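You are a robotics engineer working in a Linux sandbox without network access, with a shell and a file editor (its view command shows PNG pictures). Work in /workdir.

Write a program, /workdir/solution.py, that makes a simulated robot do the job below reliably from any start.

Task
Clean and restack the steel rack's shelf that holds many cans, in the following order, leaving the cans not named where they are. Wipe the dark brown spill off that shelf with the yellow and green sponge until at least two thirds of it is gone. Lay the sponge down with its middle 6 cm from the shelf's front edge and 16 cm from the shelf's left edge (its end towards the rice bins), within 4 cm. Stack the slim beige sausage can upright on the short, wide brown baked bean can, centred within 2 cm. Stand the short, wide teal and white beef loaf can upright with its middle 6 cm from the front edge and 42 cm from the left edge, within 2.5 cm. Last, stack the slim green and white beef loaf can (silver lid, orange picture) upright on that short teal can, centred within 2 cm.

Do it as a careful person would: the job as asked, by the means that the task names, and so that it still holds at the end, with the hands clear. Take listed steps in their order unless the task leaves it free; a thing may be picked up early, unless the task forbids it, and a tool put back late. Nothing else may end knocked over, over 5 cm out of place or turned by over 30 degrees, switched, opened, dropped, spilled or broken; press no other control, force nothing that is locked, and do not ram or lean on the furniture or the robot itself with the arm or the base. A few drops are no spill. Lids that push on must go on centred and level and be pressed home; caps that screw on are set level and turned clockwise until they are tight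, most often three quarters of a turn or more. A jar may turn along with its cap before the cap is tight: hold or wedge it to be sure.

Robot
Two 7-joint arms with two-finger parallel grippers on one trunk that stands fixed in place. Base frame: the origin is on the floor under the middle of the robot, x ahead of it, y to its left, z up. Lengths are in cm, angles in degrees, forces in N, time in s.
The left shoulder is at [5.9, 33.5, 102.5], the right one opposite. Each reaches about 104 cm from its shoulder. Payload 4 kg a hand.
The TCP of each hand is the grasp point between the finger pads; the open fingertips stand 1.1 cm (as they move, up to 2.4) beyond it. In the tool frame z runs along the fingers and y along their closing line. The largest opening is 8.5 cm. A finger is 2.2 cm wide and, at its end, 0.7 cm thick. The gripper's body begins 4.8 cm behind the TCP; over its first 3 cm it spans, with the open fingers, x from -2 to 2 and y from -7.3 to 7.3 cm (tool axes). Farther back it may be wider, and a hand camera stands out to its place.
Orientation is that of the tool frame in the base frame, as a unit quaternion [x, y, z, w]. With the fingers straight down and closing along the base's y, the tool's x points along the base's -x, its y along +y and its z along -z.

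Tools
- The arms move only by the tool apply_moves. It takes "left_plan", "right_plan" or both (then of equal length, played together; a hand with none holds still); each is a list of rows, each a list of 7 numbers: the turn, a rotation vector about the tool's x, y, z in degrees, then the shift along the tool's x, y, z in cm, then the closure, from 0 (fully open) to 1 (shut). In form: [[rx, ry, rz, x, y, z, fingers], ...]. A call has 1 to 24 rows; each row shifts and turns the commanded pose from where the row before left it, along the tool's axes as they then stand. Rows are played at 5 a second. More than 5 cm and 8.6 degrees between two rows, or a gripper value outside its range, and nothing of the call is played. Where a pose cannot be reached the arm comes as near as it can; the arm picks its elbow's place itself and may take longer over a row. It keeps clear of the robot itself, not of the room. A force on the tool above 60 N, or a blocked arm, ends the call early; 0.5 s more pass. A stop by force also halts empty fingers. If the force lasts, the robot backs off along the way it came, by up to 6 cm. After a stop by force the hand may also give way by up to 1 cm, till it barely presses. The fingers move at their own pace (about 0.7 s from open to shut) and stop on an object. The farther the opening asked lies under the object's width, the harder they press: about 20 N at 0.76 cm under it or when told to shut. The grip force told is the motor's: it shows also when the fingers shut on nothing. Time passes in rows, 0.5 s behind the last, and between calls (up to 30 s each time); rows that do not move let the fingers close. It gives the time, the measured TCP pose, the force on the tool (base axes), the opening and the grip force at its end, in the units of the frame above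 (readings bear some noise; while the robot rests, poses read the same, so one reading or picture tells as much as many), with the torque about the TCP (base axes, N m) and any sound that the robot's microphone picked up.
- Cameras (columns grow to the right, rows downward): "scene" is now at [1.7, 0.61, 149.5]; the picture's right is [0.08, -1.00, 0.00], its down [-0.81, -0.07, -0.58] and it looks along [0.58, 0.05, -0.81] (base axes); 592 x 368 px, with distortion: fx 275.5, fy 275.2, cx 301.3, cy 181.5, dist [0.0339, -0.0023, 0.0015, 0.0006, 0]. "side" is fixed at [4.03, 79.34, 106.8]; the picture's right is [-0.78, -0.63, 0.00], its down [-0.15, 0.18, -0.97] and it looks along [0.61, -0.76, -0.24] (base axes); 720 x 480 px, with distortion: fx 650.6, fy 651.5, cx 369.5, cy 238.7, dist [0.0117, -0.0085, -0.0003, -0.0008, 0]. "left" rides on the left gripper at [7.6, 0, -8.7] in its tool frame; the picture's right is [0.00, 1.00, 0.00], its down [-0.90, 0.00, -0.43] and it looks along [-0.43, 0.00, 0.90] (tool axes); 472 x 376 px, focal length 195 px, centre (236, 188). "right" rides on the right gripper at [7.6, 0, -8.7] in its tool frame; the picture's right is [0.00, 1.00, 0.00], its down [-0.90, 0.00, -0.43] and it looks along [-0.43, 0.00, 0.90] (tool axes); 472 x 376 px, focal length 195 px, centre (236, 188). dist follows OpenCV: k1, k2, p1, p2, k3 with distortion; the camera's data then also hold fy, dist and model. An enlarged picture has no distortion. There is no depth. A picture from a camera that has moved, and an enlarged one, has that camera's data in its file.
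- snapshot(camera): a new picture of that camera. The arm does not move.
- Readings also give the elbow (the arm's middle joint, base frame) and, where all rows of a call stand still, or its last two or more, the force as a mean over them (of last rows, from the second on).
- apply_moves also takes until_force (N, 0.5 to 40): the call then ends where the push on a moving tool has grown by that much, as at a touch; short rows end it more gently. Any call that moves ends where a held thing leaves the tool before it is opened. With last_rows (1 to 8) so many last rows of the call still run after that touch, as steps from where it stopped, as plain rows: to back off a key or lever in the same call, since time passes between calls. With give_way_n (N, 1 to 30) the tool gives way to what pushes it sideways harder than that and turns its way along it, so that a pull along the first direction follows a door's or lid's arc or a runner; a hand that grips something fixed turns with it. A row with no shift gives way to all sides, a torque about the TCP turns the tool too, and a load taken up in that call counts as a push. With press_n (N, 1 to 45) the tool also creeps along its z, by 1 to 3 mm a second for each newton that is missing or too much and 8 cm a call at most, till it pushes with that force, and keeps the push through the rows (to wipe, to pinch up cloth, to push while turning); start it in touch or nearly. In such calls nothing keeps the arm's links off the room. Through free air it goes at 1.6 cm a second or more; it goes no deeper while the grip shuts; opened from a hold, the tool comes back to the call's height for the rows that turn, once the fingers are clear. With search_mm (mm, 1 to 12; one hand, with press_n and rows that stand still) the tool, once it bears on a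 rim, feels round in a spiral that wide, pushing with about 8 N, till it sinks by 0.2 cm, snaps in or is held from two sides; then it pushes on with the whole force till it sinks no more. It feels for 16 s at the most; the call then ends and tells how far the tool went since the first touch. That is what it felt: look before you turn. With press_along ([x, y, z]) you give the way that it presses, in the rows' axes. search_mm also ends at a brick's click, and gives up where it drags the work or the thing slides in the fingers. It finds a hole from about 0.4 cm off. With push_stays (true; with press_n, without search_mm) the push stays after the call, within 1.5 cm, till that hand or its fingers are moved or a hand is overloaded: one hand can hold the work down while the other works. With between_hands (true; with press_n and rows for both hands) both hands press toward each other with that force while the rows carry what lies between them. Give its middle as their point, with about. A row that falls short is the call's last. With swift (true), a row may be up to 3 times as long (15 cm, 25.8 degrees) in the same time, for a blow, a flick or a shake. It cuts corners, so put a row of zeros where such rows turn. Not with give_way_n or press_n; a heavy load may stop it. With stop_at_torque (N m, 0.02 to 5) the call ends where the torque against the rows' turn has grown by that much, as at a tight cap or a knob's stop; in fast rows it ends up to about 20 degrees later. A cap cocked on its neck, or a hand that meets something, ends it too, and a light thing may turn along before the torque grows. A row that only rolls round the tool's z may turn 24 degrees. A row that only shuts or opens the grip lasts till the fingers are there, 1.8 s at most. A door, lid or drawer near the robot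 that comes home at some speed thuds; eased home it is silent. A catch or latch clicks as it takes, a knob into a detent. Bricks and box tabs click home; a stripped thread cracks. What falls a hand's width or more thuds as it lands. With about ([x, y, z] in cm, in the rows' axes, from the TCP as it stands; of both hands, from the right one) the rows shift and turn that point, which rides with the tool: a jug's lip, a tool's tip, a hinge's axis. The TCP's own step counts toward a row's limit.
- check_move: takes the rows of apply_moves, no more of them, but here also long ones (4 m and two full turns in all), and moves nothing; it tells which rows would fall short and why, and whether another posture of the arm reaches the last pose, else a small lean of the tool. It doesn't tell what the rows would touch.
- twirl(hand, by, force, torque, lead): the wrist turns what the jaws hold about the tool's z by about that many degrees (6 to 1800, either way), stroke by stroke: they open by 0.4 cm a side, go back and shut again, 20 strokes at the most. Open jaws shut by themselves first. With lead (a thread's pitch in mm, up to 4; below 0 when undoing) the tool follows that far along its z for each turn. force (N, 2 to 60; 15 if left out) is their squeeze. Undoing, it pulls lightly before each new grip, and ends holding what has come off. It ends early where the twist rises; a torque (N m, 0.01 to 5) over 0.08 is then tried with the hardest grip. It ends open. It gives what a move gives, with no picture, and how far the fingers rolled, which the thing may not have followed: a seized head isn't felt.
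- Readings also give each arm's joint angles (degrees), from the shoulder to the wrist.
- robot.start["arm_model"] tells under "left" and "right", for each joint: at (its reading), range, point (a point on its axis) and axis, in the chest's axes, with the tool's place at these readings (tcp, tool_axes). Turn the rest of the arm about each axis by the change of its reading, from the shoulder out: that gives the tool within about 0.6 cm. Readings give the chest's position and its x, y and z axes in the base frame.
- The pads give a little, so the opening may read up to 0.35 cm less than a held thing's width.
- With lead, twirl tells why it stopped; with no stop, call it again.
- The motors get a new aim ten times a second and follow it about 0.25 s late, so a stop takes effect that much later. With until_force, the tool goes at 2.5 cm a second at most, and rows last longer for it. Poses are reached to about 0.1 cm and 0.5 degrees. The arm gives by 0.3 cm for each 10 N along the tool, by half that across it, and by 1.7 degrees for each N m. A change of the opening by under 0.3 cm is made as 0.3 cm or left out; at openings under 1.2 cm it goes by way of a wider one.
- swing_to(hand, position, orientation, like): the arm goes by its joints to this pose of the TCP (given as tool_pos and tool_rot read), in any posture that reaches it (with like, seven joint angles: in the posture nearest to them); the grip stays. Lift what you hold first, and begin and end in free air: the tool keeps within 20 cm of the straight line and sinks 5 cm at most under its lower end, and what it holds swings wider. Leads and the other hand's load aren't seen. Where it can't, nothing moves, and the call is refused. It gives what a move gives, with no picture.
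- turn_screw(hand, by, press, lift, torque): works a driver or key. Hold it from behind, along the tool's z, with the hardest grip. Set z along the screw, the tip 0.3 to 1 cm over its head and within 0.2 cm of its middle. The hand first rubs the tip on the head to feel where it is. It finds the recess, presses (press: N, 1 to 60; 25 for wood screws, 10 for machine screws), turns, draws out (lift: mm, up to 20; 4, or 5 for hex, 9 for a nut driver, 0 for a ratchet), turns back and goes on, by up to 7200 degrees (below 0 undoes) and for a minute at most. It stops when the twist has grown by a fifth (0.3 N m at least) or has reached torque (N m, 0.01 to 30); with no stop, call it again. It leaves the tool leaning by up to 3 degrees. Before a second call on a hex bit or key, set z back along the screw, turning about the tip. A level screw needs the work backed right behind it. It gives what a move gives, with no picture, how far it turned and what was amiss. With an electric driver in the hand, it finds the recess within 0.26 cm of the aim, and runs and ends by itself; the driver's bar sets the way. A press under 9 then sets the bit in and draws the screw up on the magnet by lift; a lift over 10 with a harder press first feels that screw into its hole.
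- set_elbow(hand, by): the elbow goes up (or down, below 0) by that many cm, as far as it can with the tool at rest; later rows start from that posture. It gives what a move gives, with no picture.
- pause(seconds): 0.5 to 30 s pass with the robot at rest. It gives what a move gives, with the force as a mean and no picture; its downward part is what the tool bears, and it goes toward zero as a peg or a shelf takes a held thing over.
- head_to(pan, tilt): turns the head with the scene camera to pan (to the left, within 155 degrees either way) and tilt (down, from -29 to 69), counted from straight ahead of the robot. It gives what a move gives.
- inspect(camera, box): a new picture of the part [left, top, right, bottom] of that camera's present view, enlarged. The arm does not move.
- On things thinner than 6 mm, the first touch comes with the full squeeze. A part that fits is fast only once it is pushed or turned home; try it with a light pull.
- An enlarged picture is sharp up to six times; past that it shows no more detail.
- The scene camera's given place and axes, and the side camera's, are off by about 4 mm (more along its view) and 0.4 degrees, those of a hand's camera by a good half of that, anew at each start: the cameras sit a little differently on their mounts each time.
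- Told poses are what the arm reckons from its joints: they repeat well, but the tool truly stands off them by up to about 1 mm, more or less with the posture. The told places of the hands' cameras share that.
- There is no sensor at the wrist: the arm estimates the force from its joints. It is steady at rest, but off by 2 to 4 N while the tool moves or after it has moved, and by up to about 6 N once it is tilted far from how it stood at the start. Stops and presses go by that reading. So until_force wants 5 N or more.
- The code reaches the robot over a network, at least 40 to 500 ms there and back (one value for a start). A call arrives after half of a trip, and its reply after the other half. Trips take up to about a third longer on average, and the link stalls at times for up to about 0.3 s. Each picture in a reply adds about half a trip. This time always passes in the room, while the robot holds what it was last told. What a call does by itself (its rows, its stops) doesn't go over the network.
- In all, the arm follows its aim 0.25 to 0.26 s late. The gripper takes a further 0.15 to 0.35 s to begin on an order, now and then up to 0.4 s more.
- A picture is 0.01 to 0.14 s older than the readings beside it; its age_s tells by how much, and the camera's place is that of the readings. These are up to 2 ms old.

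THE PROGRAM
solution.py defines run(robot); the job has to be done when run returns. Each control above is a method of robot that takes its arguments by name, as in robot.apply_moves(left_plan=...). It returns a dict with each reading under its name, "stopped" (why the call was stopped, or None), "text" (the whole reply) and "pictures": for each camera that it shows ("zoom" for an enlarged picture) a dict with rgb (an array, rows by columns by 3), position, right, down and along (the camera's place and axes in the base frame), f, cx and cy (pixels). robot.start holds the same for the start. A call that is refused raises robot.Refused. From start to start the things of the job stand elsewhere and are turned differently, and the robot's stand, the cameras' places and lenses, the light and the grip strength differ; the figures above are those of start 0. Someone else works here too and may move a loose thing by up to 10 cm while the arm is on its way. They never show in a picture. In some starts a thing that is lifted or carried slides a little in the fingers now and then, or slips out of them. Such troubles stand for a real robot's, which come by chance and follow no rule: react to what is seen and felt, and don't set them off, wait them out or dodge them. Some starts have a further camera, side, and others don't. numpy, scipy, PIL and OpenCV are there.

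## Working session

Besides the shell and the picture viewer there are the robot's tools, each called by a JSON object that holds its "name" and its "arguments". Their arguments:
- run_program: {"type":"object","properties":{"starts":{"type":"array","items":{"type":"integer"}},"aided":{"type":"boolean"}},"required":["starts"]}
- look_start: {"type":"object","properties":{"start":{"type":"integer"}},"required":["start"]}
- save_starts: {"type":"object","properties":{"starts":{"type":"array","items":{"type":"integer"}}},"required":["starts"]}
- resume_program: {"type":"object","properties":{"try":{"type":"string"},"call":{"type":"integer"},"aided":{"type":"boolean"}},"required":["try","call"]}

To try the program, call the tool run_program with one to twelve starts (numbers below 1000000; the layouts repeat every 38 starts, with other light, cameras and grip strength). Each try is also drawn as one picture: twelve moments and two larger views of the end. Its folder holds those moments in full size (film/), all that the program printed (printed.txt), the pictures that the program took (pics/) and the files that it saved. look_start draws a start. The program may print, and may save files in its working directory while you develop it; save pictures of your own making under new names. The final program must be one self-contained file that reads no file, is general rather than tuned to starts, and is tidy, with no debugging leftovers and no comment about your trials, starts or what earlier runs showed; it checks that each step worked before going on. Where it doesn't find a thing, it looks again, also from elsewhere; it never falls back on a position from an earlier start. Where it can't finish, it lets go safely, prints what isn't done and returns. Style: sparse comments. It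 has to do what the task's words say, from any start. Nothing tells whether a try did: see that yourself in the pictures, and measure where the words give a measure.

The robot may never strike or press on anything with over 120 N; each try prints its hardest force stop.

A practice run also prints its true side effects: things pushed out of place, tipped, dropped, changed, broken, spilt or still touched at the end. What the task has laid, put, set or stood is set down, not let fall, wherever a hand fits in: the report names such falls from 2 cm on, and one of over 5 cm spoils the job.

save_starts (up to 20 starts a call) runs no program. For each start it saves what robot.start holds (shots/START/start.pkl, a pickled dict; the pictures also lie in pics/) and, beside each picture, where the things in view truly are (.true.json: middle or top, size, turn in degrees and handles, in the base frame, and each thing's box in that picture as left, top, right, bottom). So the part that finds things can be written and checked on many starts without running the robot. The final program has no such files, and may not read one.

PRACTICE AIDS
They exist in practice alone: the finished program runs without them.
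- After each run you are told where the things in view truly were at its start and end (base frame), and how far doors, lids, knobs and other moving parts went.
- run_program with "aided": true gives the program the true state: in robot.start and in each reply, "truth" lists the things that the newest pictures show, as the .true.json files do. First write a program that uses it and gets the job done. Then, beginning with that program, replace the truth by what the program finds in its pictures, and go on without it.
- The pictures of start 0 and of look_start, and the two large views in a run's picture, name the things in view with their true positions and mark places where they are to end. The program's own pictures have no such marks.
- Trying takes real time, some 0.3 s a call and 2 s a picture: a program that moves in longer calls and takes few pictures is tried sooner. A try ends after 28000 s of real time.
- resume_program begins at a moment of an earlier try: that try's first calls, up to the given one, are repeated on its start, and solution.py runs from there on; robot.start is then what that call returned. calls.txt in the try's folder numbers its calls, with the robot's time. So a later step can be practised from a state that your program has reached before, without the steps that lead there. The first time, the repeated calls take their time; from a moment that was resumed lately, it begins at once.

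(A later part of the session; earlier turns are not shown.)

View /workdir/v/scene0.png

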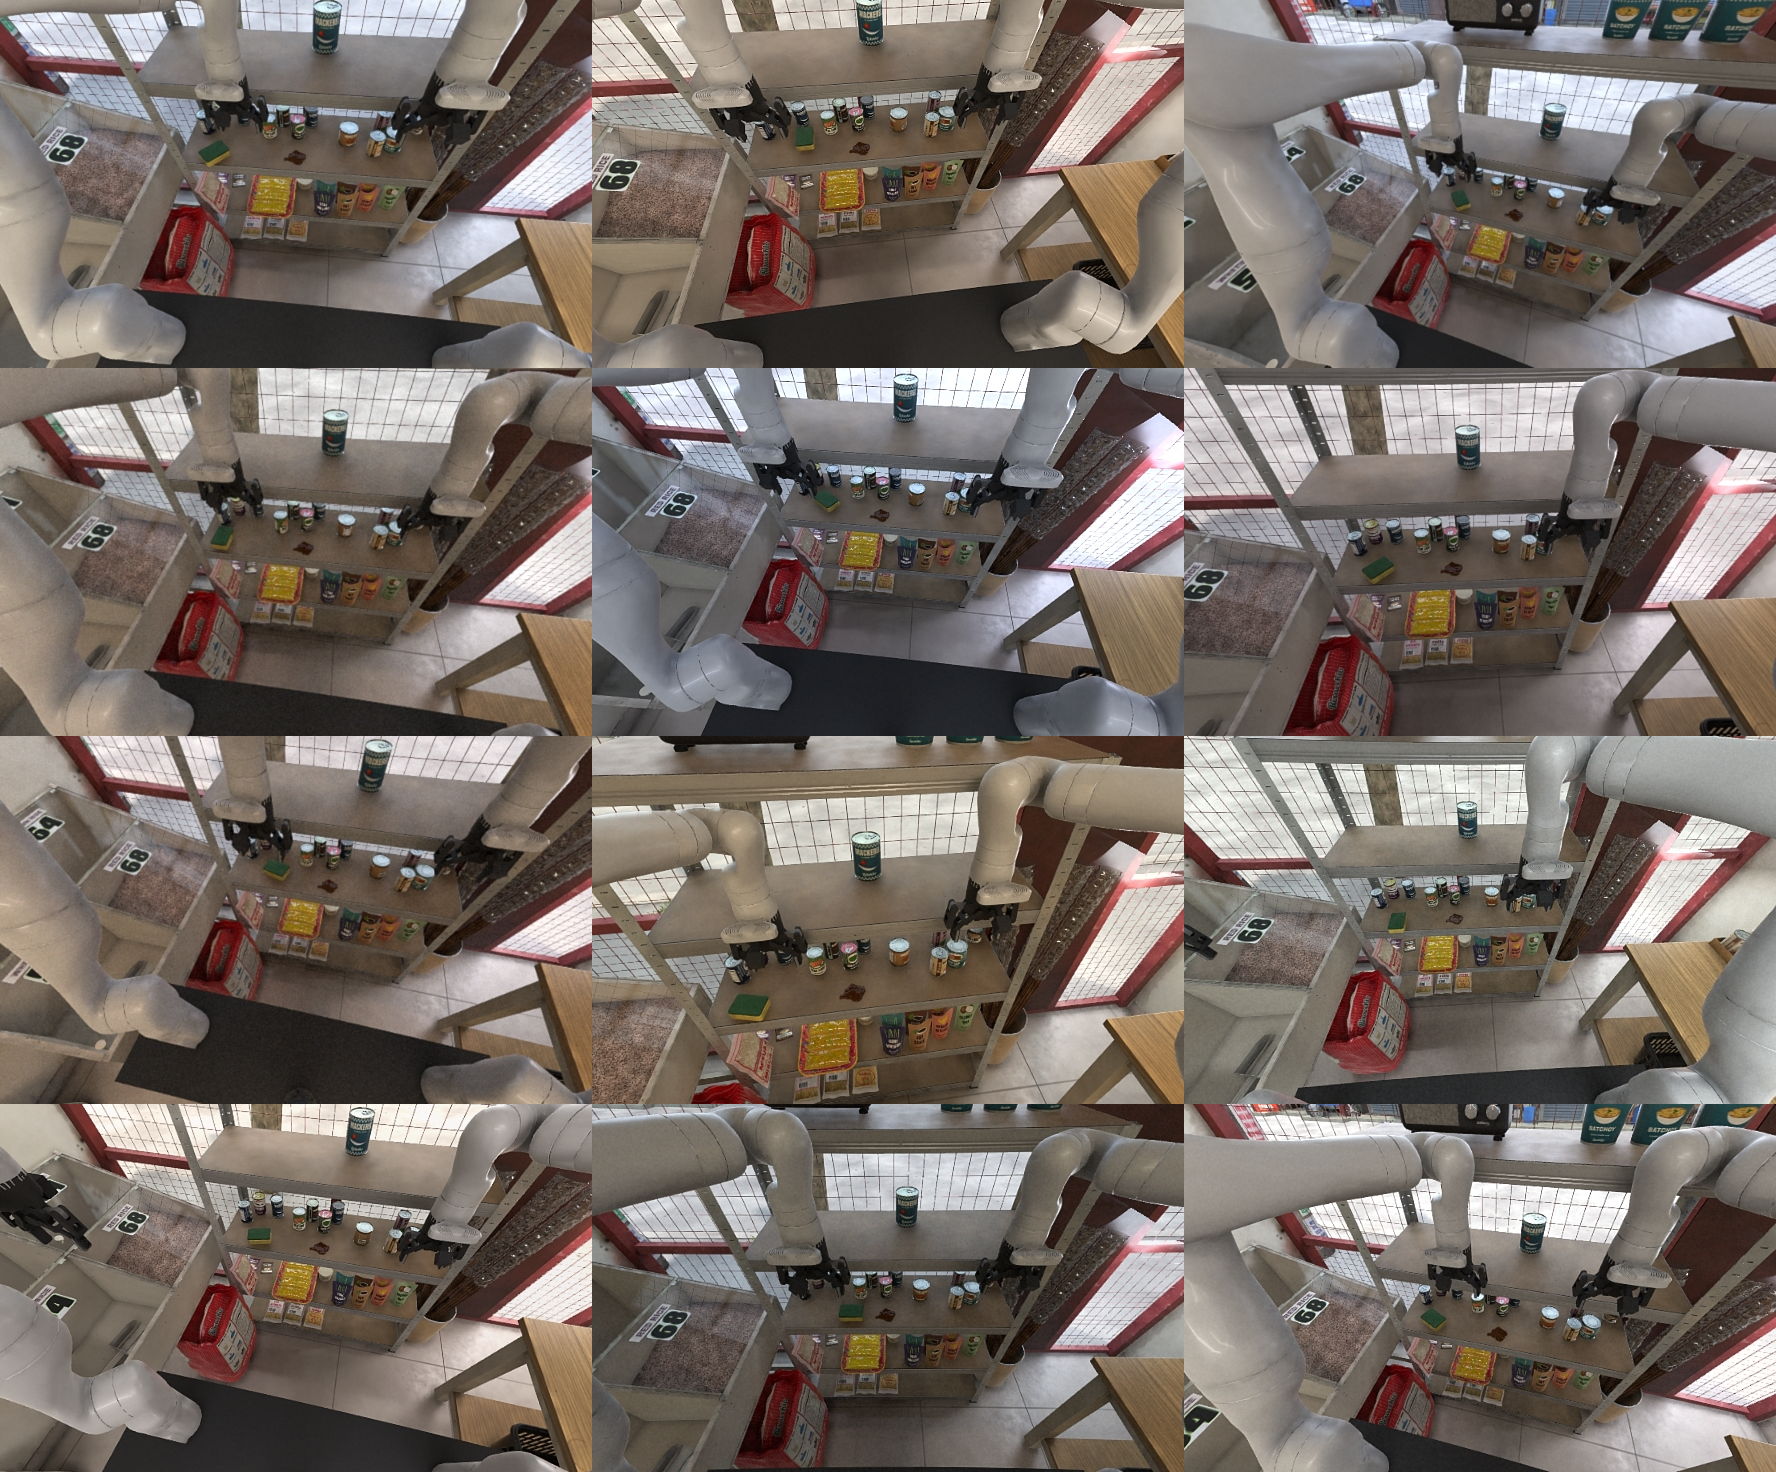

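View /workdir/v/a.png

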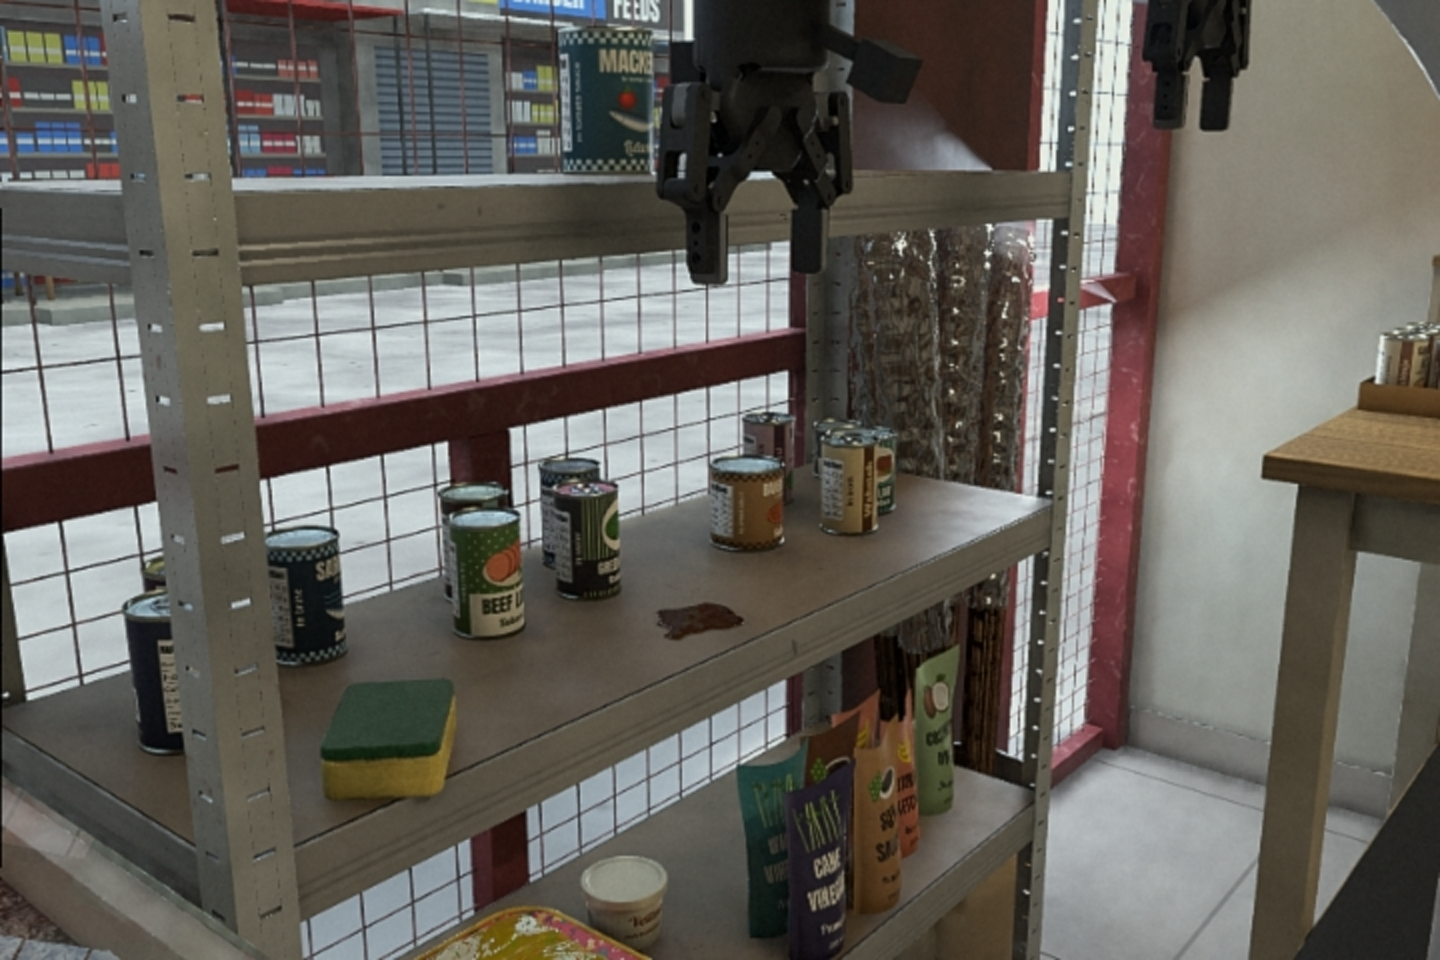

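```bash
cd /workdir; cat > truthlib.py <<'E'
import pickle,json,glob,numpy as np
def things(s):
    th={}
    for f in glob.glob(f'/workdir/shots/{s}/pics/*.true.json'):
        for t in json.load(open(f))['things']:
            th[(t['name'],tuple(t.get('centre',t.get('top',[0]))))]=t
    return list(th.values())
E
cat > summ2.py <<'E'
from truthlib import *
import collections
other=collections.defaultdict(set)
for s in range(38):
    T=things(s); g={t['name']:t for t in T}
    o=np.array(g['rack can shelf']['top'][:2])+[-15,46]
    r=lambda t:'%5.1f %5.1f'%(t['centre'][0]-o[0],o[1]-t['centre'][1])
    c=np.array(g['sponge']['corners'])[:,:2]; e=c[1]-c[0]; e2=c[2]-c[1]
    if np.hypot(*e2)>np.hypot(*e): e=e2
    print('%2d'%s,o.round(0),'sp',r(g['sponge']),'%4.0f'%((np.degrees(np.arctan2(e[1],e[0]))+90)%180-90),*['| %s %s %4.0f'%(n[:3],r(g[n]),g[n]['yaw']) if n in g else '| -' for n in ['sausage can','baked bean can','family size beef loaf can','small beef loaf can']])
    for t in T:
        if 'centre' in t and t['name'] not in ['sponge','sausage can','baked bean can','family size beef loaf can','small beef loaf can']:
            other[t['name']].add((round(t['centre'][0]-o[0]),round(o[1]-t['centre'][1]),t['centre'][2]))
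for k,v in other.items(): print(k,v)
E
python3 summ2.py
```

```text
 0 [60. 50.] sp   4.0  12.4  -45 | sau  11.2  69.8  -54 | bak  15.9  60.2  -60 | fam  14.5  76.7 -116 | sma  16.9  30.5  -82
 1 [65. 45.] sp  12.2  20.9    3 | sau  11.3  69.8  -54 | bak  16.3  57.7 -175 | fam  14.6  76.7 -116 | sma  17.0  30.5  -82
 2 [60. 50.] sp   6.1  16.0   40 | sau  11.2  69.9  -54 | bak  17.9  57.6   89 | fam  14.5  76.8 -116 | sma  16.9  30.6  -82
 3 [60. 50.] sp   6.2   9.0   -3 | sau  11.2  69.8  -54 | bak  16.8  57.3   53 | fam  14.5  76.7 -116 | sma  15.1  31.1  -14
 4 [65. 55.] sp  10.5  18.3   52 | sau  11.2  69.9  -54 | bak  15.9  55.9 -177 | fam  14.5  76.8 -116 | sma  16.9  30.6  -82
 5 [70. 50.] sp   5.5  15.8  -45 | sau  11.2  69.8  -54 | bak  15.9  60.2  -60 | fam  14.5  76.7 -116 | sma  16.9  30.5  -82
 6 [60. 45.] sp   9.0  19.4   74 | sau  11.3  69.8  -54 | bak  17.1  60.2  173 | fam  14.6  76.7 -116 | sma  17.0  30.5  -82
 7 [55. 45.] sp   4.2  11.8   76 | sau  11.3  69.8  -54 | bak  17.7  57.8  -34 | fam  14.6  76.7 -116 | sma  17.0  30.5  -82
 8 [70. 50.] sp   3.5  16.8    1 | sau  11.2  69.8  -54 | bak  16.5  59.1  -91 | fam  14.5  76.7 -116 | sma  16.9  30.5  -82
 9 [70. 50.] sp   6.0  15.7  -76 | sau  11.2  69.8  -54 | bak  14.0  57.9  141 | fam  14.5  76.7 -116 | sma  16.9  30.5  -82
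10 [60. 45.] sp   6.1  28.0  -90 | sau  11.3  69.8  -54 | bak  16.5  56.1  -95 | fam  14.6  76.7 -116 | sma  17.0  30.5  -82
11 [50. 50.] sp   6.1  13.9   64 | sau  11.2  69.8  -54 | bak  15.8  61.1  -91 | fam  14.5  76.7 -116 | sma  16.9  30.5  -82
12 [50. 50.] sp   5.5  15.7  -69 | sau  11.2  69.9  -54 | bak  16.0  60.3  -60 | fam  14.5  76.8 -116 | sma  16.9  30.6  -82
13 [70. 50.] sp   5.2  19.4    8 | sau  11.2  69.8  -54 | bak  17.8  59.3    3 | fam  14.5  76.7 -116 | sma  16.9  30.5  -82
14 [65. 50.] sp   3.5  21.4  -72 | sau  11.2  69.8  -54 | bak  15.9  60.2  -60 | fam  14.5  76.7 -116 | sma  16.9  30.5  -82
15 [60. 50.] sp   4.7  16.4  -63 | sau  11.2  69.8  -54 | bak  15.9  60.2  -60 | fam  14.5  76.7 -116 | sma  16.9  30.5  -82
16 [55. 45.] sp   5.6  23.8   78 | sau  11.3  69.8  -54 | bak  17.5  59.4  -20 | fam  14.6  76.7 -116 | sma  17.0  30.5  -82
17 [70. 50.] sp   8.5  18.5   24 | sau  11.2  69.8  -54 | bak  16.2  55.5 -113 | fam  14.5  76.7 -116 | sma  16.9  30.5  -82
18 [65. 45.] sp  13.3  19.9  -69 | sau  11.3  69.8  -54 | bak  16.0  60.2  -60 | fam  14.6  76.7 -116 | sma  17.0  30.5  -82
19 [70. 45.] sp   3.7  28.1  -52 | sau  11.3  69.8  -54 | bak  15.0  56.4 -179 | fam  14.6  76.7 -116 | sma  17.0  30.5  -82
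20 [60. 50.] sp   5.1  10.5   24 | sau  11.2  69.8  -54 | bak  14.5  51.6    2 | fam  14.5  76.7 -116 | sma  16.9  30.5  -82
21 [50. 50.] sp   4.9  30.2   89 | sau  11.2  69.9  -54 | bak  17.1  57.5    2 | fam  14.5  76.8 -116 | sma  16.9  30.6  -82
22 [60. 50.] sp   5.0  14.0  -52 | sau  11.2  69.8  -54 | bak  15.2  55.7 -155 | fam  14.5  76.7 -116 | sma  16.9  30.5  -82
23 [65. 55.] sp   4.7  18.5  -67 | sau  11.2  69.8  -54 | bak  16.4  57.7 -108 | fam  14.5  76.7 -116 | sma  16.9  30.5  -82
24 [65. 55.] sp   3.0   6.4  -80 | sau  11.2  69.8  -54 | bak  16.0  60.2  -60 | fam  14.5  76.7 -116 | sma  16.9  30.5  -82
25 [65. 45.] sp   3.5  10.7  -73 | sau  11.3  69.8  -54 | bak  15.2  57.3   41 | fam  14.6  76.7 -116 | sma  15.3  31.3  175
26 [70. 50.] sp  11.6  17.5    3 | sau  11.2  69.8  -54 | bak  14.4  58.2   84 | fam  14.5  76.7 -116 | sma  16.9  30.5  -82
27 [70. 45.] sp   5.4  14.1   61 | sau  11.3  69.8  -54 | bak  17.4  59.8   50 | fam  14.6  76.7 -116 | sma  17.0  30.5  -82
28 [65. 45.] sp   4.2  16.2   79 | sau  11.3  69.8  -54 | bak  16.1  58.1   38 | fam  14.6  76.7 -116 | sma  17.0  30.5  -82
29 [55. 45.] sp   3.8  20.0  -86 | sau  11.3  69.8  -54 | bak  16.0  55.9   83 | fam  14.6  76.7 -116 | sma  17.0  30.5  -82
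30 [60. 45.] sp  11.4  21.7   -7 | sau  11.3  69.8  -54 | bak  16.6  56.8  -99 | fam  14.6  76.7 -116 | sma  17.0  30.5  -82
31 [50. 50.] sp  13.2  18.8   70 | sau  11.2  69.8  -54 | bak  14.3  60.1  -95 | fam  14.5  76.7 -116 | sma  16.9  30.5  -82
32 [65. 45.] sp   7.6  24.2   79 | sau  11.3  69.8  -54 | bak  14.4  56.3  -24 | fam  14.6  76.7 -116 | sma  17.0  30.5  -82
33 [65. 45.] sp   6.1   8.5   41 | sau  11.3  69.8  -54 | bak  14.7  57.5   49 | fam  14.6  76.7 -116 | sma  17.0  30.5  -82
34 [65. 45.] sp   5.1  11.7   43 | sau  11.3  69.8  -54 | bak  18.0  58.9  124 | fam  14.6  76.7 -116 | sma  17.0  30.5  -82
35 [65. 45.] sp  11.8  18.2   20 | sau  11.3  69.8  -54 | bak  16.0  60.2  -60 | fam  14.6  76.7 -116 | sma  15.0  29.4  -96
36 [65. 45.] sp   4.9  13.8   69 | sau  11.3  69.8  -54 | bak  14.4  59.2  132 | fam  14.6  76.7 -116 | sma  17.0  30.5  -82
37 [70. 50.] sp  10.0  16.9    4 | sau  11.2  69.9  -54 | bak  14.1  56.4    9 | fam  14.5  76.8 -116 | sma  16.9  30.6  -82
tomato mackerel can {(22, 49, 110.8)}
green pea can {(17, 41, 76.6)}
soy sauce sardine can {(23, 35, 76.6), (24, 35, 76.6)}
brine sardine can {(23, 19, 76.6), (24, 46, 76.6)}
tomato sardine can {(17, 6, 76.6)}
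mixed pea can {(24, 73, 76.6)}
scoop well glass lid {(-46, -21, 80.0)}
red rice glass lid {(-6, -21, 80.0)}
empty sticky rice well lid {(-46, -52, 89.9)}
chilli sardine can {(23, 11, 76.6)}
instant noodle cup {(17, 70, 142.3), (17, 81, 142.3), (17, 60, 142.3)}
radio volume knob {(12, 32, 143.8)}
radio tuning knob {(12, 37, 143.8)}
tuna can {(24, 87, 75.1)}
radio {(17, 27, 147.8)}
```

```bash
mkdir -p /workdir/src; cd /workdir; cat > src/kin0.py <<'E'
import numpy as np, cv2, pickle, time
from scipy.spatial.transform import Rotation as Rot

def aim(heading, pitch):
    h, p = np.radians([heading, pitch])
    z = np.array([np.cos(p)*np.cos(h), np.cos(p)*np.sin(h), -np.sin(p)])
    x = np.array([np.sin(p)*np.cos(h), np.sin(p)*np.sin(h), np.cos(p)])
    return np.column_stack([x, np.cross(z, x), z])

class Chain:
    def __init__(s, start, side):
        m = start['arm_model'][side]
        o = np.array(start['chest position']); A = np.array(start['chest axes'])
        s.at = np.array(m['at']); s.lim = np.array(m['range'])
        s.pt = np.array(m['point']) @ A + o; s.ax = np.array(m['axis']) @ A
        s.ax /= np.linalg.norm(s.ax, axis=1)[:, None]
        s.tcp = np.array(m['tcp']) @ A + o; s.R = (np.array(m['tool_axes']) @ A).T
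    def fk(s, q):
        R = np.eye(3); t = np.zeros(3); P = []; X = []
        Rs = Rot.from_rotvec(s.ax*np.radians(np.array(q)-s.at)[:, None]).as_matrix()
        for i in range(7):
            P.append(R@s.pt[i]+t); X.append(R@s.ax[i])
            t = t + R@(s.pt[i]-Rs[i]@s.pt[i]); R = R@Rs[i]
        return R@s.tcp+t, R@s.R, np.array(P), np.array(X)
    def ik(s, p, R, q0, n=60):
        q = np.array(q0, float)
        for _ in range(n):
            a, B, P, X = s.fk(q)
            e = np.r_[p-a, 30*Rot.from_matrix(R@B.T).as_rotvec()]
            if np.linalg.norm(e) < 0.05: return q, True
            J = np.vstack([np.cross(X, a-P).T, 30*X.T])
            d = np.degrees(J.T@np.linalg.solve(J@J.T+1.0*np.eye(6), e))
            q = np.clip(q+d*min(1, 15/np.abs(d).max()), s.lim[:, 0]+1, s.lim[:, 1]-1)
        return q, False
E
python3 - <<'E'
import sys; sys.path.insert(0,'/workdir/src')
from kin0 import *
np.set_printoptions(precision=1,suppress=True,linewidth=200)
for s in [0,5,9,11,12,30,35]:
    d=pickle.load(open(f'/workdir/shots/{s}/start.pkl','rb'))
    print(s,d['left_joint angles'],d['right_joint angles'],d['left_elbow'],d['right_elbow'])
for side in['left','right']:
    c=Chain(d,side)
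    a,B,P,X=c.fk([0,0,0,0,0,0,0]); print(a,B,P,X)
    a,B,P,X=c.fk([0,30,0,100,0,0,0]); print(a,B,P[3],P[5])
E
```

```text
0 [-14.6, 30.6, -49.7, 83.4, 23.4, 76.7, 143.4] [-30.9, 21.3, -72.3, 86.3, 20.3, 87.1, 138.7] [26.11, 38.99, 138.91] [18.11, -41.41, 141.88]
5 [-37.5, 22.8, 12.0, 79.4, -4.6, 78.1, -130.5] [-16.3, 28.2, -51.2, 78.6, 21.7, 83.3, 146.0] [18.69, 43.4, 141.2] [24.38, -39.2, 139.8]
9 [-40.6, 4.4, 5.9, 91.8, -0.6, 83.8, -133.6] [-15.0, 31.3, -49.9, 85.5, 24.4, 74.5, 142.8] [8.12, 35.5, 144.39] [26.5, -39.32, 138.69]
11 [-0.9, 14.0, -31.0, 84.9, 7.2, 83.1, 149.9] [-7.2, 16.0, -41.4, 81.5, 10.5, 86.5, 146.2] [15.79, 33.8, 143.39] [17.01, -35.11, 143.09]
12 [-12.6, 12.5, -41.5, 85.1, 8.3, 85.5, 151.1] [24.7, 17.4, -4.7, 82.8, 1.4, 79.8, 150.6] [14.31, 35.58, 143.59] [17.6, -28.29, 142.61]
30 [12.5, 18.4, -22.5, 77.7, 6.9, 85.3, 145.5] [-40.4, 17.5, -75.0, 89.6, 16.9, 85.9, 144.8] [18.8, 30.71, 142.49] [14.5, -41.6, 142.78]
35 [-34.6, 5.6, 7.9, 97.2, -0.7, 77.2, -137.4] [-29.8, 30.1, -68.6, 79.4, 27.9, 88.9, 143.4] [9.2, 35.8, 144.28] [23.4, -44.1, 139.19]
[  6.   32.9 206.9] [[-1. -0. -0.]
 [ 0. -1.  0.]
 [-0.  0.  1.]] [[  6.   33.   89.6]
 [  6.   33.5 102.5]
 [  6.   34.2 123.5]
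 [  6.   33.5 144.6]
 [  6.   32.9 165.4]
 [  6.   32.9 176. ]
 [  6.   32.9 192.7]] [[ 0.  0. -1.]
 [ 0.  1.  0.]
 [-0. -0.  1.]
 [ 0.  1. -0.]
 [-0.  0.  1.]
 [ 0.  1. -0.]
 [-0.  0.  1.]]
[74.8 32.9 98.8] [[ 0.6 -0.   0.8]
 [-0.  -1.  -0. ]
 [ 0.8 -0.  -0.6]] [ 27.   33.5 138.9] [ 51.1  32.9 118.7]
[  6.  -32.9 206.9] [[-1. -0.  0.]
 [ 0. -1. -0.]
 [ 0. -0.  1.]] [[  6.  -33.   89.6]
 [  6.  -33.5 102.5]
 [  6.  -34.2 123.5]
 [  6.  -33.5 144.6]
 [  6.  -32.9 165.4]
 [  6.  -32.9 176. ]
 [  6.  -32.9 192.7]] [[ 0.  0.  1.]
 [ 0.  1.  0.]
 [-0.  0. -1.]
 [ 0.  1.  0.]
 [-0.  0. -1.]
 [ 0.  1.  0.]
 [-0.  0. -1.]]
[ 74.8 -32.9  98.8] [[ 0.6 -0.   0.8]
 [-0.  -1.  -0. ]
 [ 0.8 -0.  -0.6]] [ 27.  -33.5 138.9] [ 51.1 -32.9 118.7]
```

```bash
cd /workdir; cat > src/explore1.py <<'E'

def run(robot):
    st = robot.start
    print(st.keys())
    T = {t['name']: t for t in st['truth']} if isinstance(st['truth'], list) else st['truth']
    print(T)
    top = T['rack can shelf']['top']; F = top[0]-15; L = top[1]+46
    ch = {s: Chain(st, s) for s in ('left', 'right')}
    out = {}
    def swing(side, p, R, seed):
        q, ok = ch[side].ik(np.array(p, float), R, seed)
        t = time.time()
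        r = robot.swing_to(hand=side, position=[float(v) for v in p], orientation=Rot.from_matrix(R).as_quat().tolist(), like=q.tolist())
        print(side, ok, q.round(1), r[side+'_joint angles'], r['time'], r['stopped'], time.time()-t)
        return r
    r = swing('left', [35, 48, 108], aim(25, 85), [-25, 0, 0, 100, 0, 75, 0])
    print(r['text'])
    swing('right', [35, -48, 108], aim(-25, 85), [-25, 0, 0, 100, 0, 75, 0])
    r = robot.head_to(pan=0, tilt=45); print(r.keys(), r['pictures'].keys())
    r = robot.snapshot(camera='scene'); out['scene'] = r['pictures']['scene']; print(r['text'])
    c = out['scene']
    def px(c, p):
        v = np.array(p)-c['position']
        return c['cx']+c['f']*(v@c['right'])/(v@c['along']), c['cy']+c['f']*(v@c['down'])/(v@c['along'])
    for k, l in enumerate((20, 46, 72)):
        u, v = px(c, [F+12, L-l, 75])
        r = robot.inspect(camera='scene', box=[int(u-65), int(v-45), int(u+65), int(v+45)]); out['sz%d' % k] = r['pictures']['zoom']
        print(r['text'], {a: (b if a != 'rgb' else b.shape) for a, b in r['pictures']['zoom'].items()})
    swing('left', [F-8, L-25, 88], aim(0, 25), [0, 30, 0, 120, 0, -30, 0])
    swing('right', [F-8, L-66, 88], aim(0, 25), [0, 30, 0, 120, 0, -30, 0])
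    for s in ('left', 'right'):
        out[s] = robot.snapshot(camera=s)['pictures'][s]
        out[s+'z'] = robot.inspect(camera=s, box=[0, 0, 472, 376])['pictures']['zoom']
        out[s+'z2'] = robot.inspect(camera=s, box=[60, 40, 412, 260])['pictures']['zoom']
        out[s+'z3'] = robot.inspect(camera=s, box=[160, 70, 312, 190])['pictures']['zoom']
    out['side'] = robot.snapshot(camera='side')['pictures']['side']
    out['scene2'] = robot.snapshot(camera='scene')['pictures']['scene']
    for k, c in out.items(): print(k, c['rgb'].shape, c['f'], c['cx'], c['cy'])
    r = robot.apply_moves(left_plan=[[0,0,0,0,0,1,1]]*3); print(r['text'], r.keys(), r.get('pictures', {}).keys())
    r = robot.check_move(left_plan=[[0,0,0,0,0,-30,1]]); print(r)
    pickle.dump(out, open('out.pkl', 'wb'))
E
cat src/kin0.py src/explore1.py > solution.py
```

```text
(no output)
```

{"name": "run_program", "arguments": {"starts": [0], "aided": true}}

```text
start 0: the program crashed; ended at 18 s after 8 calls; force stops 0; side effects: sponge was laid on the spill, not wiped over it; picture: runs/003_start0/film.png
truly, at the start (base frame, cm): sponge middle [64.1, 37.6, 73.8]; rack can shelf top [75.1, 4.0, 72.2], turned -90.0 degrees; sausage can middle [71.3, -19.8, 76.6], turned -54.0 degrees; baked bean can middle [76.0, -10.2, 75.9], turned -60.0 degrees; family size beef loaf can middle [74.6, -26.7, 76.1], turned -116.0 degrees; small beef loaf can middle [77.0, 19.5, 76.6], turned -82.0 degrees; tomato mackerel can middle [81.6, 0.8, 110.8], turned -85.0 degrees; green pea can middle [77.4, 8.6, 76.6], turned -61.0 degrees; soy sauce sardine can middle [83.5, 15.0, 76.6], turned -53.0 degrees; brine sardine can middle [83.0, 30.9, 76.6], turned -41.0 degrees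; tomato sardine can middle [76.8, 43.5, 76.6], turned 21.0 degrees; brine sardine can middle [84.2, 4.0, 76.6], turned -49.0 degrees
truly, at the end (base frame, cm): sponge middle [64.1, 37.6, 73.8]; rack can shelf top [75.1, 4.0, 72.2], turned -90.0 degrees; sausage can middle [71.3, -19.8, 76.6], turned -54.0 degrees; baked bean can middle [76.0, -10.2, 75.9], turned -60.0 degrees; family size beef loaf can middle [74.6, -26.7, 76.1], turned -116.0 degrees; small beef loaf can middle [77.0, 19.5, 76.6], turned -82.0 degrees; red rice glass lid middle [54.0, 71.4, 80.0], turned to -0.0 degrees (shut 0.0, open 122.0); scoop well glass lid middle [13.9, 71.3, 80.0], turned to -0.0 degrees (shut 0.0, open 122.0)
truly, parts that move: red rice glass lid turns from 0 (shut) to 122 (open) degrees: -0 at the start, -0 to -0 on the way, -0 at the end; scoop well glass lid turns from 0 (shut) to 122 (open) degrees: -0 at the start, -0 to -0 on the way, -0 at the end
86.3, 20.2, 87.1, 138.7]
right_elbow: [18.11, -41.41, 141.88]
chest position: [0.0, -0.0, 102.48]
chest axes: [[1.0, 0.0, 0.0], [0.0, 1.0, 0.0], [0.0, 0.0, 1.0]]
head pan, tilt: [4.7, 54.5]
right True [-26.4  -1.3   1.3 101.8  -0.2  74.5   2.8] [-40.5, -0.9, -12.5, 101.4, -0.4, 74.5, 3.1] 15.6 None 6.220551252365112
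dict_keys(['stopped', 'text', 'time', 'left_tool_pos', 'left_tool_rot', 'left_wrist_force', 'left_ft_torque', 'left_opening', 'left_grip_force', 'left_joint angles', 'left_elbow', 'right_tool_pos', 'right_tool_rot', 'right_wrist_force', 'right_ft_torque', 'right_opening', 'right_grip_force', 'right_joint angles', 'right_elbow', 'chest position', 'chest axes', 'head pan, tilt', 'truth', 'pictures']) dict_keys([])
taken
4.15 times; it has an f, cx and cy of its own {'position': array([  2.61,  -0.  , 150.78]), 'right': array([-1.e-04, -1.e+00,  0.e+00]), 'down': array([-0.7083,  0.    , -0.7059]), 'along': array([ 0.7059,  0.    , -0.7083]), 'f': 1142.9, 'cx': 630.6, 'cy': 143.2, 'age_s': 0.021, 'rgb': (373, 592, 3)}
4.15 times; it has an f, cx and cy of its own {'position': array([  2.61,  -0.  , 150.78]), 'right': array([-1.e-04, -1.e+00,  0.e+00]), 'down': array([-0.7083,  0.    , -0.7059]), 'along': array([ 0.7059,  0.    , -0.7083]), 'f': 1142.9, 'cx': 342.6, 'cy': 143.2, 'age_s': 0.035, 'rgb': (373, 592, 3)}
4.15 times; it has an f, cx and cy of its own {'position': array([  2.61,  -0.  , 150.78]), 'right': array([-1.e-04, -1.e+00,  0.e+00]), 'down': array([-0.7083,  0.    , -0.7059]), 'along': array([ 0.7059,  0.    , -0.7083]), 'f': 1142.9, 'cx': 54.4, 'cy': 143.2, 'age_s': 0.03, 'rgb': (373, 592, 3)}
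Traceback (most recent call last):
  File "solution.py", line 63, in run
    swing('left', [F-8, L-25, 88], aim(0, 25), [0, 30, 0, 120, 0, -30, 0])
    ~~~~~^^^^^^^^^^^^^^^^^^^^^^^^^^^^^^^^^^^^^^^^^^^^^^^^^^^^^^^^^^^^^^^^^
  File "solution.py", line 47, in swing
    r = robot.swing_to(hand=side, position=[float(v) for v in p], orientation=Rot.from_matrix(R).as_quat().tolist(), like=q.tolist())
Refused: it found no way there; nothing moved
```

```bash
cd /workdir; ls runs/003_start0 runs/003_start0/*/; cat runs/003_start0/calls.txt; head -c 600 runs/003_start0/printed.txt; grep -a "^left True" runs/003_start0/printed.txt
cat >> src/kin0.py <<'E'

def rows_to(p0, R0, p1, R1, grip, step=4.0, turn=7.0):
    w = Rot.from_matrix(R0.T@R1).as_rotvec()
    n = int(max(1, np.ceil(np.linalg.norm(p1-p0)/step), np.ceil(np.degrees(np.linalg.norm(w))/turn)))
    rows = []; R = R0
    for i in range(n):
        rows.append([*np.degrees(w/n).tolist(), *(R.T@(p1-p0)/n).tolist(), grip])
        R = R@Rot.from_rotvec(w/n).as_matrix()
    return rows

class Hand:
    def __init__(s, robot, side):
        s.robot, s.side = robot, side; s.r = robot.start; s.grip = 0; s.ch = Chain(robot.start, side) if 'arm_model' in robot.start else None
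    @property
    def p(s): return np.array(s.r[s.side+'_tool_pos'])
    @property
    def R(s): return Rot.from_quat(s.r[s.side+'_tool_rot']).as_matrix()
    def swing(s, p, R, seed):
        q, ok = s.ch.ik(np.array(p, float), R, seed)
        s.r = s.robot.swing_to(hand=s.side, position=[float(v) for v in p], orientation=Rot.from_matrix(R).as_quat().tolist(), like=q.tolist())
        print('swing', s.side, ok, q.round(1), s.r[s.side+'_joint angles'], s.r['time'], s.r['stopped'])
    def move(s, p, R=None, step=4.0, **kw):
        R = s.R if R is None else R; p = np.array(p, float)
        rows = rows_to(s.p, s.R, p, R, s.grip, step)
        for i in range(0, len(rows), 24):
            s.r = s.robot.apply_moves(**{s.side+'_plan': rows[i:i+24]}, **kw)
            if s.r['stopped']: break
        s.show(p, R)
    def show(s, p, R):
        r = s.r
        print(s.side, 't', r['time'], 'p', s.p, 'err', (s.p-p).round(2), round(np.degrees(Rot.from_matrix(R.T@s.R).magnitude()), 1), 'q', r[s.side+'_joint angles'], 'el', r[s.side+'_elbow'], 'F', r[s.side+'_wrist_force'], 'op', r[s.side+'_opening'], r[s.side+'_grip_force'], r['stopped'])
    def close(s, g):
        s.grip = g; p, R = s.p, s.R
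        s.r = s.robot.apply_moves(**{s.side+'_plan': [[0]*6+[g]]*2}); s.show(p, R)
E
cat > src/explore1.py <<'E'

def run(robot):
    st = robot.start
    T = {t['name']: t for t in st['truth']}
    top = T['rack can shelf']['top']; F = top[0]-15; L = top[1]+46
    A, B = Hand(robot, 'left'), Hand(robot, 'right')
    out = {}
    A.swing([38, 48, 108], aim(25, 85), [-25, 0, 0, 100, 0, 75, 0])
    B.swing([38, -48, 108], aim(-25, 85), [-25, 0, 0, 100, 0, 75, 0])
    r = robot.head_to(pan=0, tilt=45)
    r = robot.snapshot(camera='scene'); out['scene'] = r['pictures']['scene']
    A.move([F-8, L-25, 88], aim(0, 25))
    B.move([F-8, L-66, 88], aim(0, 25))
    for s in ('left', 'right'):
        out[s] = robot.snapshot(camera=s)['pictures'][s]
        out[s+'z2'] = robot.inspect(camera=s, box=[60, 40, 412, 260])['pictures']['zoom']
        out[s+'z3'] = robot.inspect(camera=s, box=[160, 70, 312, 190])['pictures']['zoom']
    out['side'] = robot.snapshot(camera='side')['pictures']['side']
    out['scene2'] = robot.snapshot(camera='scene')['pictures']['scene']
    for k, c in out.items(): print(k, c['rgb'].shape, c['f'], c['cx'], c['cy'])
    pickle.dump(out, open('out.pkl', 'wb'))
    r = robot.apply_moves(left_plan=[[0,0,0,0,0,1,1]]*3); print(r['text'], r.get('pictures', {}).keys())
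    r = robot.check_move(left_plan=[[0,0,0,0,0,-30,1]]); print(r['text'], r.keys())
E
cat src/kin0.py src/explore1.py > solution.py
```

```text
runs/003_start0:
calls.txt
film
film.png
pics
printed.txt
solution.py

runs/003_start0/film/:
00_0s.png
01_0s.png
02_8s.png
03_8s.png
04_8s.png
05_16s.png
06_16s.png
07_17s.png
08_17s.png
09_17s.png
10_18s.png
11_18s.png

runs/003_start0/pics/:
000_left.json
000_left.png
000_right.json
000_right.png
000_scene.json
000_scene.png
000_side.json
000_side.png
006_scene.json
006_scene.png
007_zoom.json
007_zoom.png
008_zoom.json
008_zoom.png
009_zoom.json
009_zoom.png
1 7.9 s swing_to
2 15.6 s swing_to
3 16.9 s head_to
4 17.1 s snapshot
5 17.3 s inspect
6 17.6 s inspect
7 17.9 s inspect
dict_keys(['stopped', 'text', 'time', 'left_tool_pos', 'left_tool_rot', 'left_wrist_force', 'left_ft_torque', 'left_opening', 'left_grip_force', 'left_joint angles', 'left_elbow', 'right_tool_pos', 'right_tool_rot', 'right_wrist_force', 'right_ft_torque', 'right_opening', 'right_grip_force', 'right_joint angles', 'right_elbow', 'chest position', 'chest axes', 'head pan, tilt', 'truth', 'pictures', 'arm_model'])
{'sponge': {'name': 'sponge', 'centre': [64.1, 37.6, 73.8], 'corners': [[69.4, 36.6, 72.5], [63.0, 42.9, 73.9], [58.8, 38.6, 75.1], [65.2, 32.3, 72.5]], 'top_z': 75.4}, 'rack can shelf'left True [-26.4  -1.3   1.4 101.8  -0.2  74.5   2.8] [-32.5, -1.2, -4.6, 101.6, -0.3, 74.7, 2.9] 7.9 None 6.098180055618286
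```

{"name": "run_program", "arguments": {"starts": [0], "aided": true}}

```text
start 0: the program ran to its end; ended at 35 s after 16 calls; force stops 0; side effects: sponge was laid on the spill, not wiped over it; picture: runs/004_start0/film.png
truly, at the start (base frame, cm): sponge middle [64.1, 37.6, 73.8]; rack can shelf top [75.1, 4.0, 72.2], turned -90.0 degrees; sausage can middle [71.3, -19.8, 76.6], turned -54.0 degrees; baked bean can middle [76.0, -10.2, 75.9], turned -60.0 degrees; family size beef loaf can middle [74.6, -26.7, 76.1], turned -116.0 degrees; small beef loaf can middle [77.0, 19.5, 76.6], turned -82.0 degrees; tomato mackerel can middle [81.6, 0.8, 110.8], turned -85.0 degrees; green pea can middle [77.4, 8.6, 76.6], turned -61.0 degrees; soy sauce sardine can middle [83.5, 15.0, 76.6], turned -53.0 degrees; brine sardine can middle [83.0, 30.9, 76.6], turned -41.0 degrees; tomato sardine can middle [76.8, 43.5, 76.6], turned 21.0 degrees; brine sardine can middle [84.2, 4.0, 76.6], turned -49.0 degrees
truly, at the end (base frame, cm): sponge middle [64.1, 37.6, 73.8]; rack can shelf top [75.1, 4.0, 72.2], turned -90.0 degrees; sausage can middle [71.3, -19.8, 76.6], turned -54.0 degrees; baked bean can middle [76.0, -10.2, 75.9], turned -60.0 degrees; family size beef loaf can middle [74.6, -26.7, 76.1], turned -116.0 degrees; small beef loaf can middle [77.0, 19.5, 76.6], turned -82.0 degrees; tomato sardine can middle [76.8, 43.5, 76.6], turned 21.0 degrees; mixed pea can middle [83.7, -23.2, 76.6], turned -68.0 degrees; brine sardine can middle [83.0, 30.9, 76.6], turned -41.0 degrees; green pea can middle [77.4, 8.6, 76.6], turned -61.0 degrees; chilli sardine can middle [83.4, 39.1, 76.6], turned -83.0 degrees; brine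 sardine can middle [84.2, 4.0, 76.6], turned -49.0 degrees; tuna can middle [84.3, -36.7, 75.1], turned -121.0 degrees; soy sauce sardine can middle [83.5, 15.0, 76.6], turned -53.0 degrees; tomato mackerel can middle [81.6, 0.8, 110.8], turned -85.0 degrees; red rice glass lid middle [54.0, 71.4, 80.0], turned to -0.0 degrees (shut 0.0, open 122.0)
truly, parts that move: red rice glass lid turns from 0 (shut) to 122 (open) degrees: -0 at the start, -0 to -0 on the way, -0 at the end; scoop well glass lid turns from 0 (shut) to 122 (open) degrees: -0 at the start, -0 to -0 on the way, -0 at the end
swing left True [-25.1   2.4   0.3  98.1  -0.   74.5   0.4] [-28.9, 2.5, -3.9, 98.0, 0.2, 74.7, 0.1] 8.0 None
swing right True [-25.1   2.3   0.2  98.1  -0.   74.5   0.4] [-30.7, 2.5, -5.5, 98.0, 0.1, 74.5, 0.3] 15.8 None
left t 24.8 p [48.1  31.96 94.07] err [-4.    6.96  6.07] 19.7 q [-50.1, 39.1, -86.2, 145.0, 113.8, 60.2, -124.1] el [21.81, 53.7, 135.5] F [1.5, -0.5, 0.5] op 8.52 0.1 None
right t 31.5 p [ 52.27 -16.14  87.84] err [ 0.17 -0.14 -0.16] 0.5 q [4.5, 65.9, -57.3, 142.3, 134.6, 107.8, -151.0] el [44.09, -30.81, 120.1] F [-0.9, -0.4, 1.2] op 8.52 0.0 None
scene (368, 592, 3) 275.5 301.3 181.5
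left (376, 472, 3) 195.1 236.0 188.0
leftz2 (376, 472, 3) 261.5 236.0 239.0
leftz3 (376, 472, 3) 605.7 236.0 368.1
right (376, 472, 3) 195.1 236.0 188.0
rightz2 (376, 472, 3) 261.5 236.0 239.0
rightz3 (376, 472, 3) 605.7 236.0 368.1
side (480, 720, 3) 650.6 369.5 238.7
scene2 (368, 592, 3) 275.5 301.3 181.5
time: 35.0
left_tool_pos: [50.22, 32.12, 92.01]
left_tool_rot: [0.915, 0.07, 0.397, -0.004]
left_wrist_force: [1.4, -0.2, 0.3]
left_ft_torque: [-0.13, 0.34, 0.18]
left_opening: 0.0
left_grip_force: 10.1
left_joint angles: [-45.7, 44.3, -80.2, 143.3, 119.1, 63.0, -124.8]
left_elbow: [25.4, 54.48, 132.99]
right_tool_pos: [52.24, -16.13, 87.89]
right_tool_rot: [0.844, -0.003, 0.537, 0.002]
right_wrist_force: [-1.0, 0.3, 0.9]
right_ft_torque: [0.33, -0.24, -0.13]
right_opening: 8.52
right_grip_force: 0.1
right_joint angles: [4.4, 65.8, -57.4, 142.4, 134.5, 107.7, -150.9]
right_elbow: [44.1, -30.9, 120.19]
left joints allow a turn about the tool's z of: [350.0, -60.0]
chest position: [0.0, -0.01, 102.48]
chest axes: [[1.0, 0.0, 0.0], [0.0, 1.0, 0.0001], [0.0, -0.0001, 1.0]]
head pan, tilt: [0.0, 44.9] dict_keys([])
left hand would fall short: row 1 (row 1: joint 4 at its end (1 is at the shoulder); short by 24.0 cm and 0.0 degrees; another posture of the arm reaches the last pose) dict_keys(['stopped', 'text', 'left hand would fall short', 'truth', 'pictures'])
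```

```bash
cd /workdir; python3 - <<'E'
import pickle,cv2,numpy as np
o=pickle.load(open('runs/004_start0/out.pkl','rb'))
r1=np.hstack([o[k]['rgb'] for k in['left','leftz2','leftz3']]); r2=np.hstack([o[k]['rgb'] for k in['right','rightz2','rightz3']])
r3=np.zeros((480,r1.shape[1],3),np.uint8); r3[:,:720]=o['side']['rgb']; r3[:368,720:720+592]=o['scene2']['rgb']
cv2.imwrite('v/a.png',np.vstack([r1,r2,r3])[...,::-1])
E
```

```text
(no output)
```

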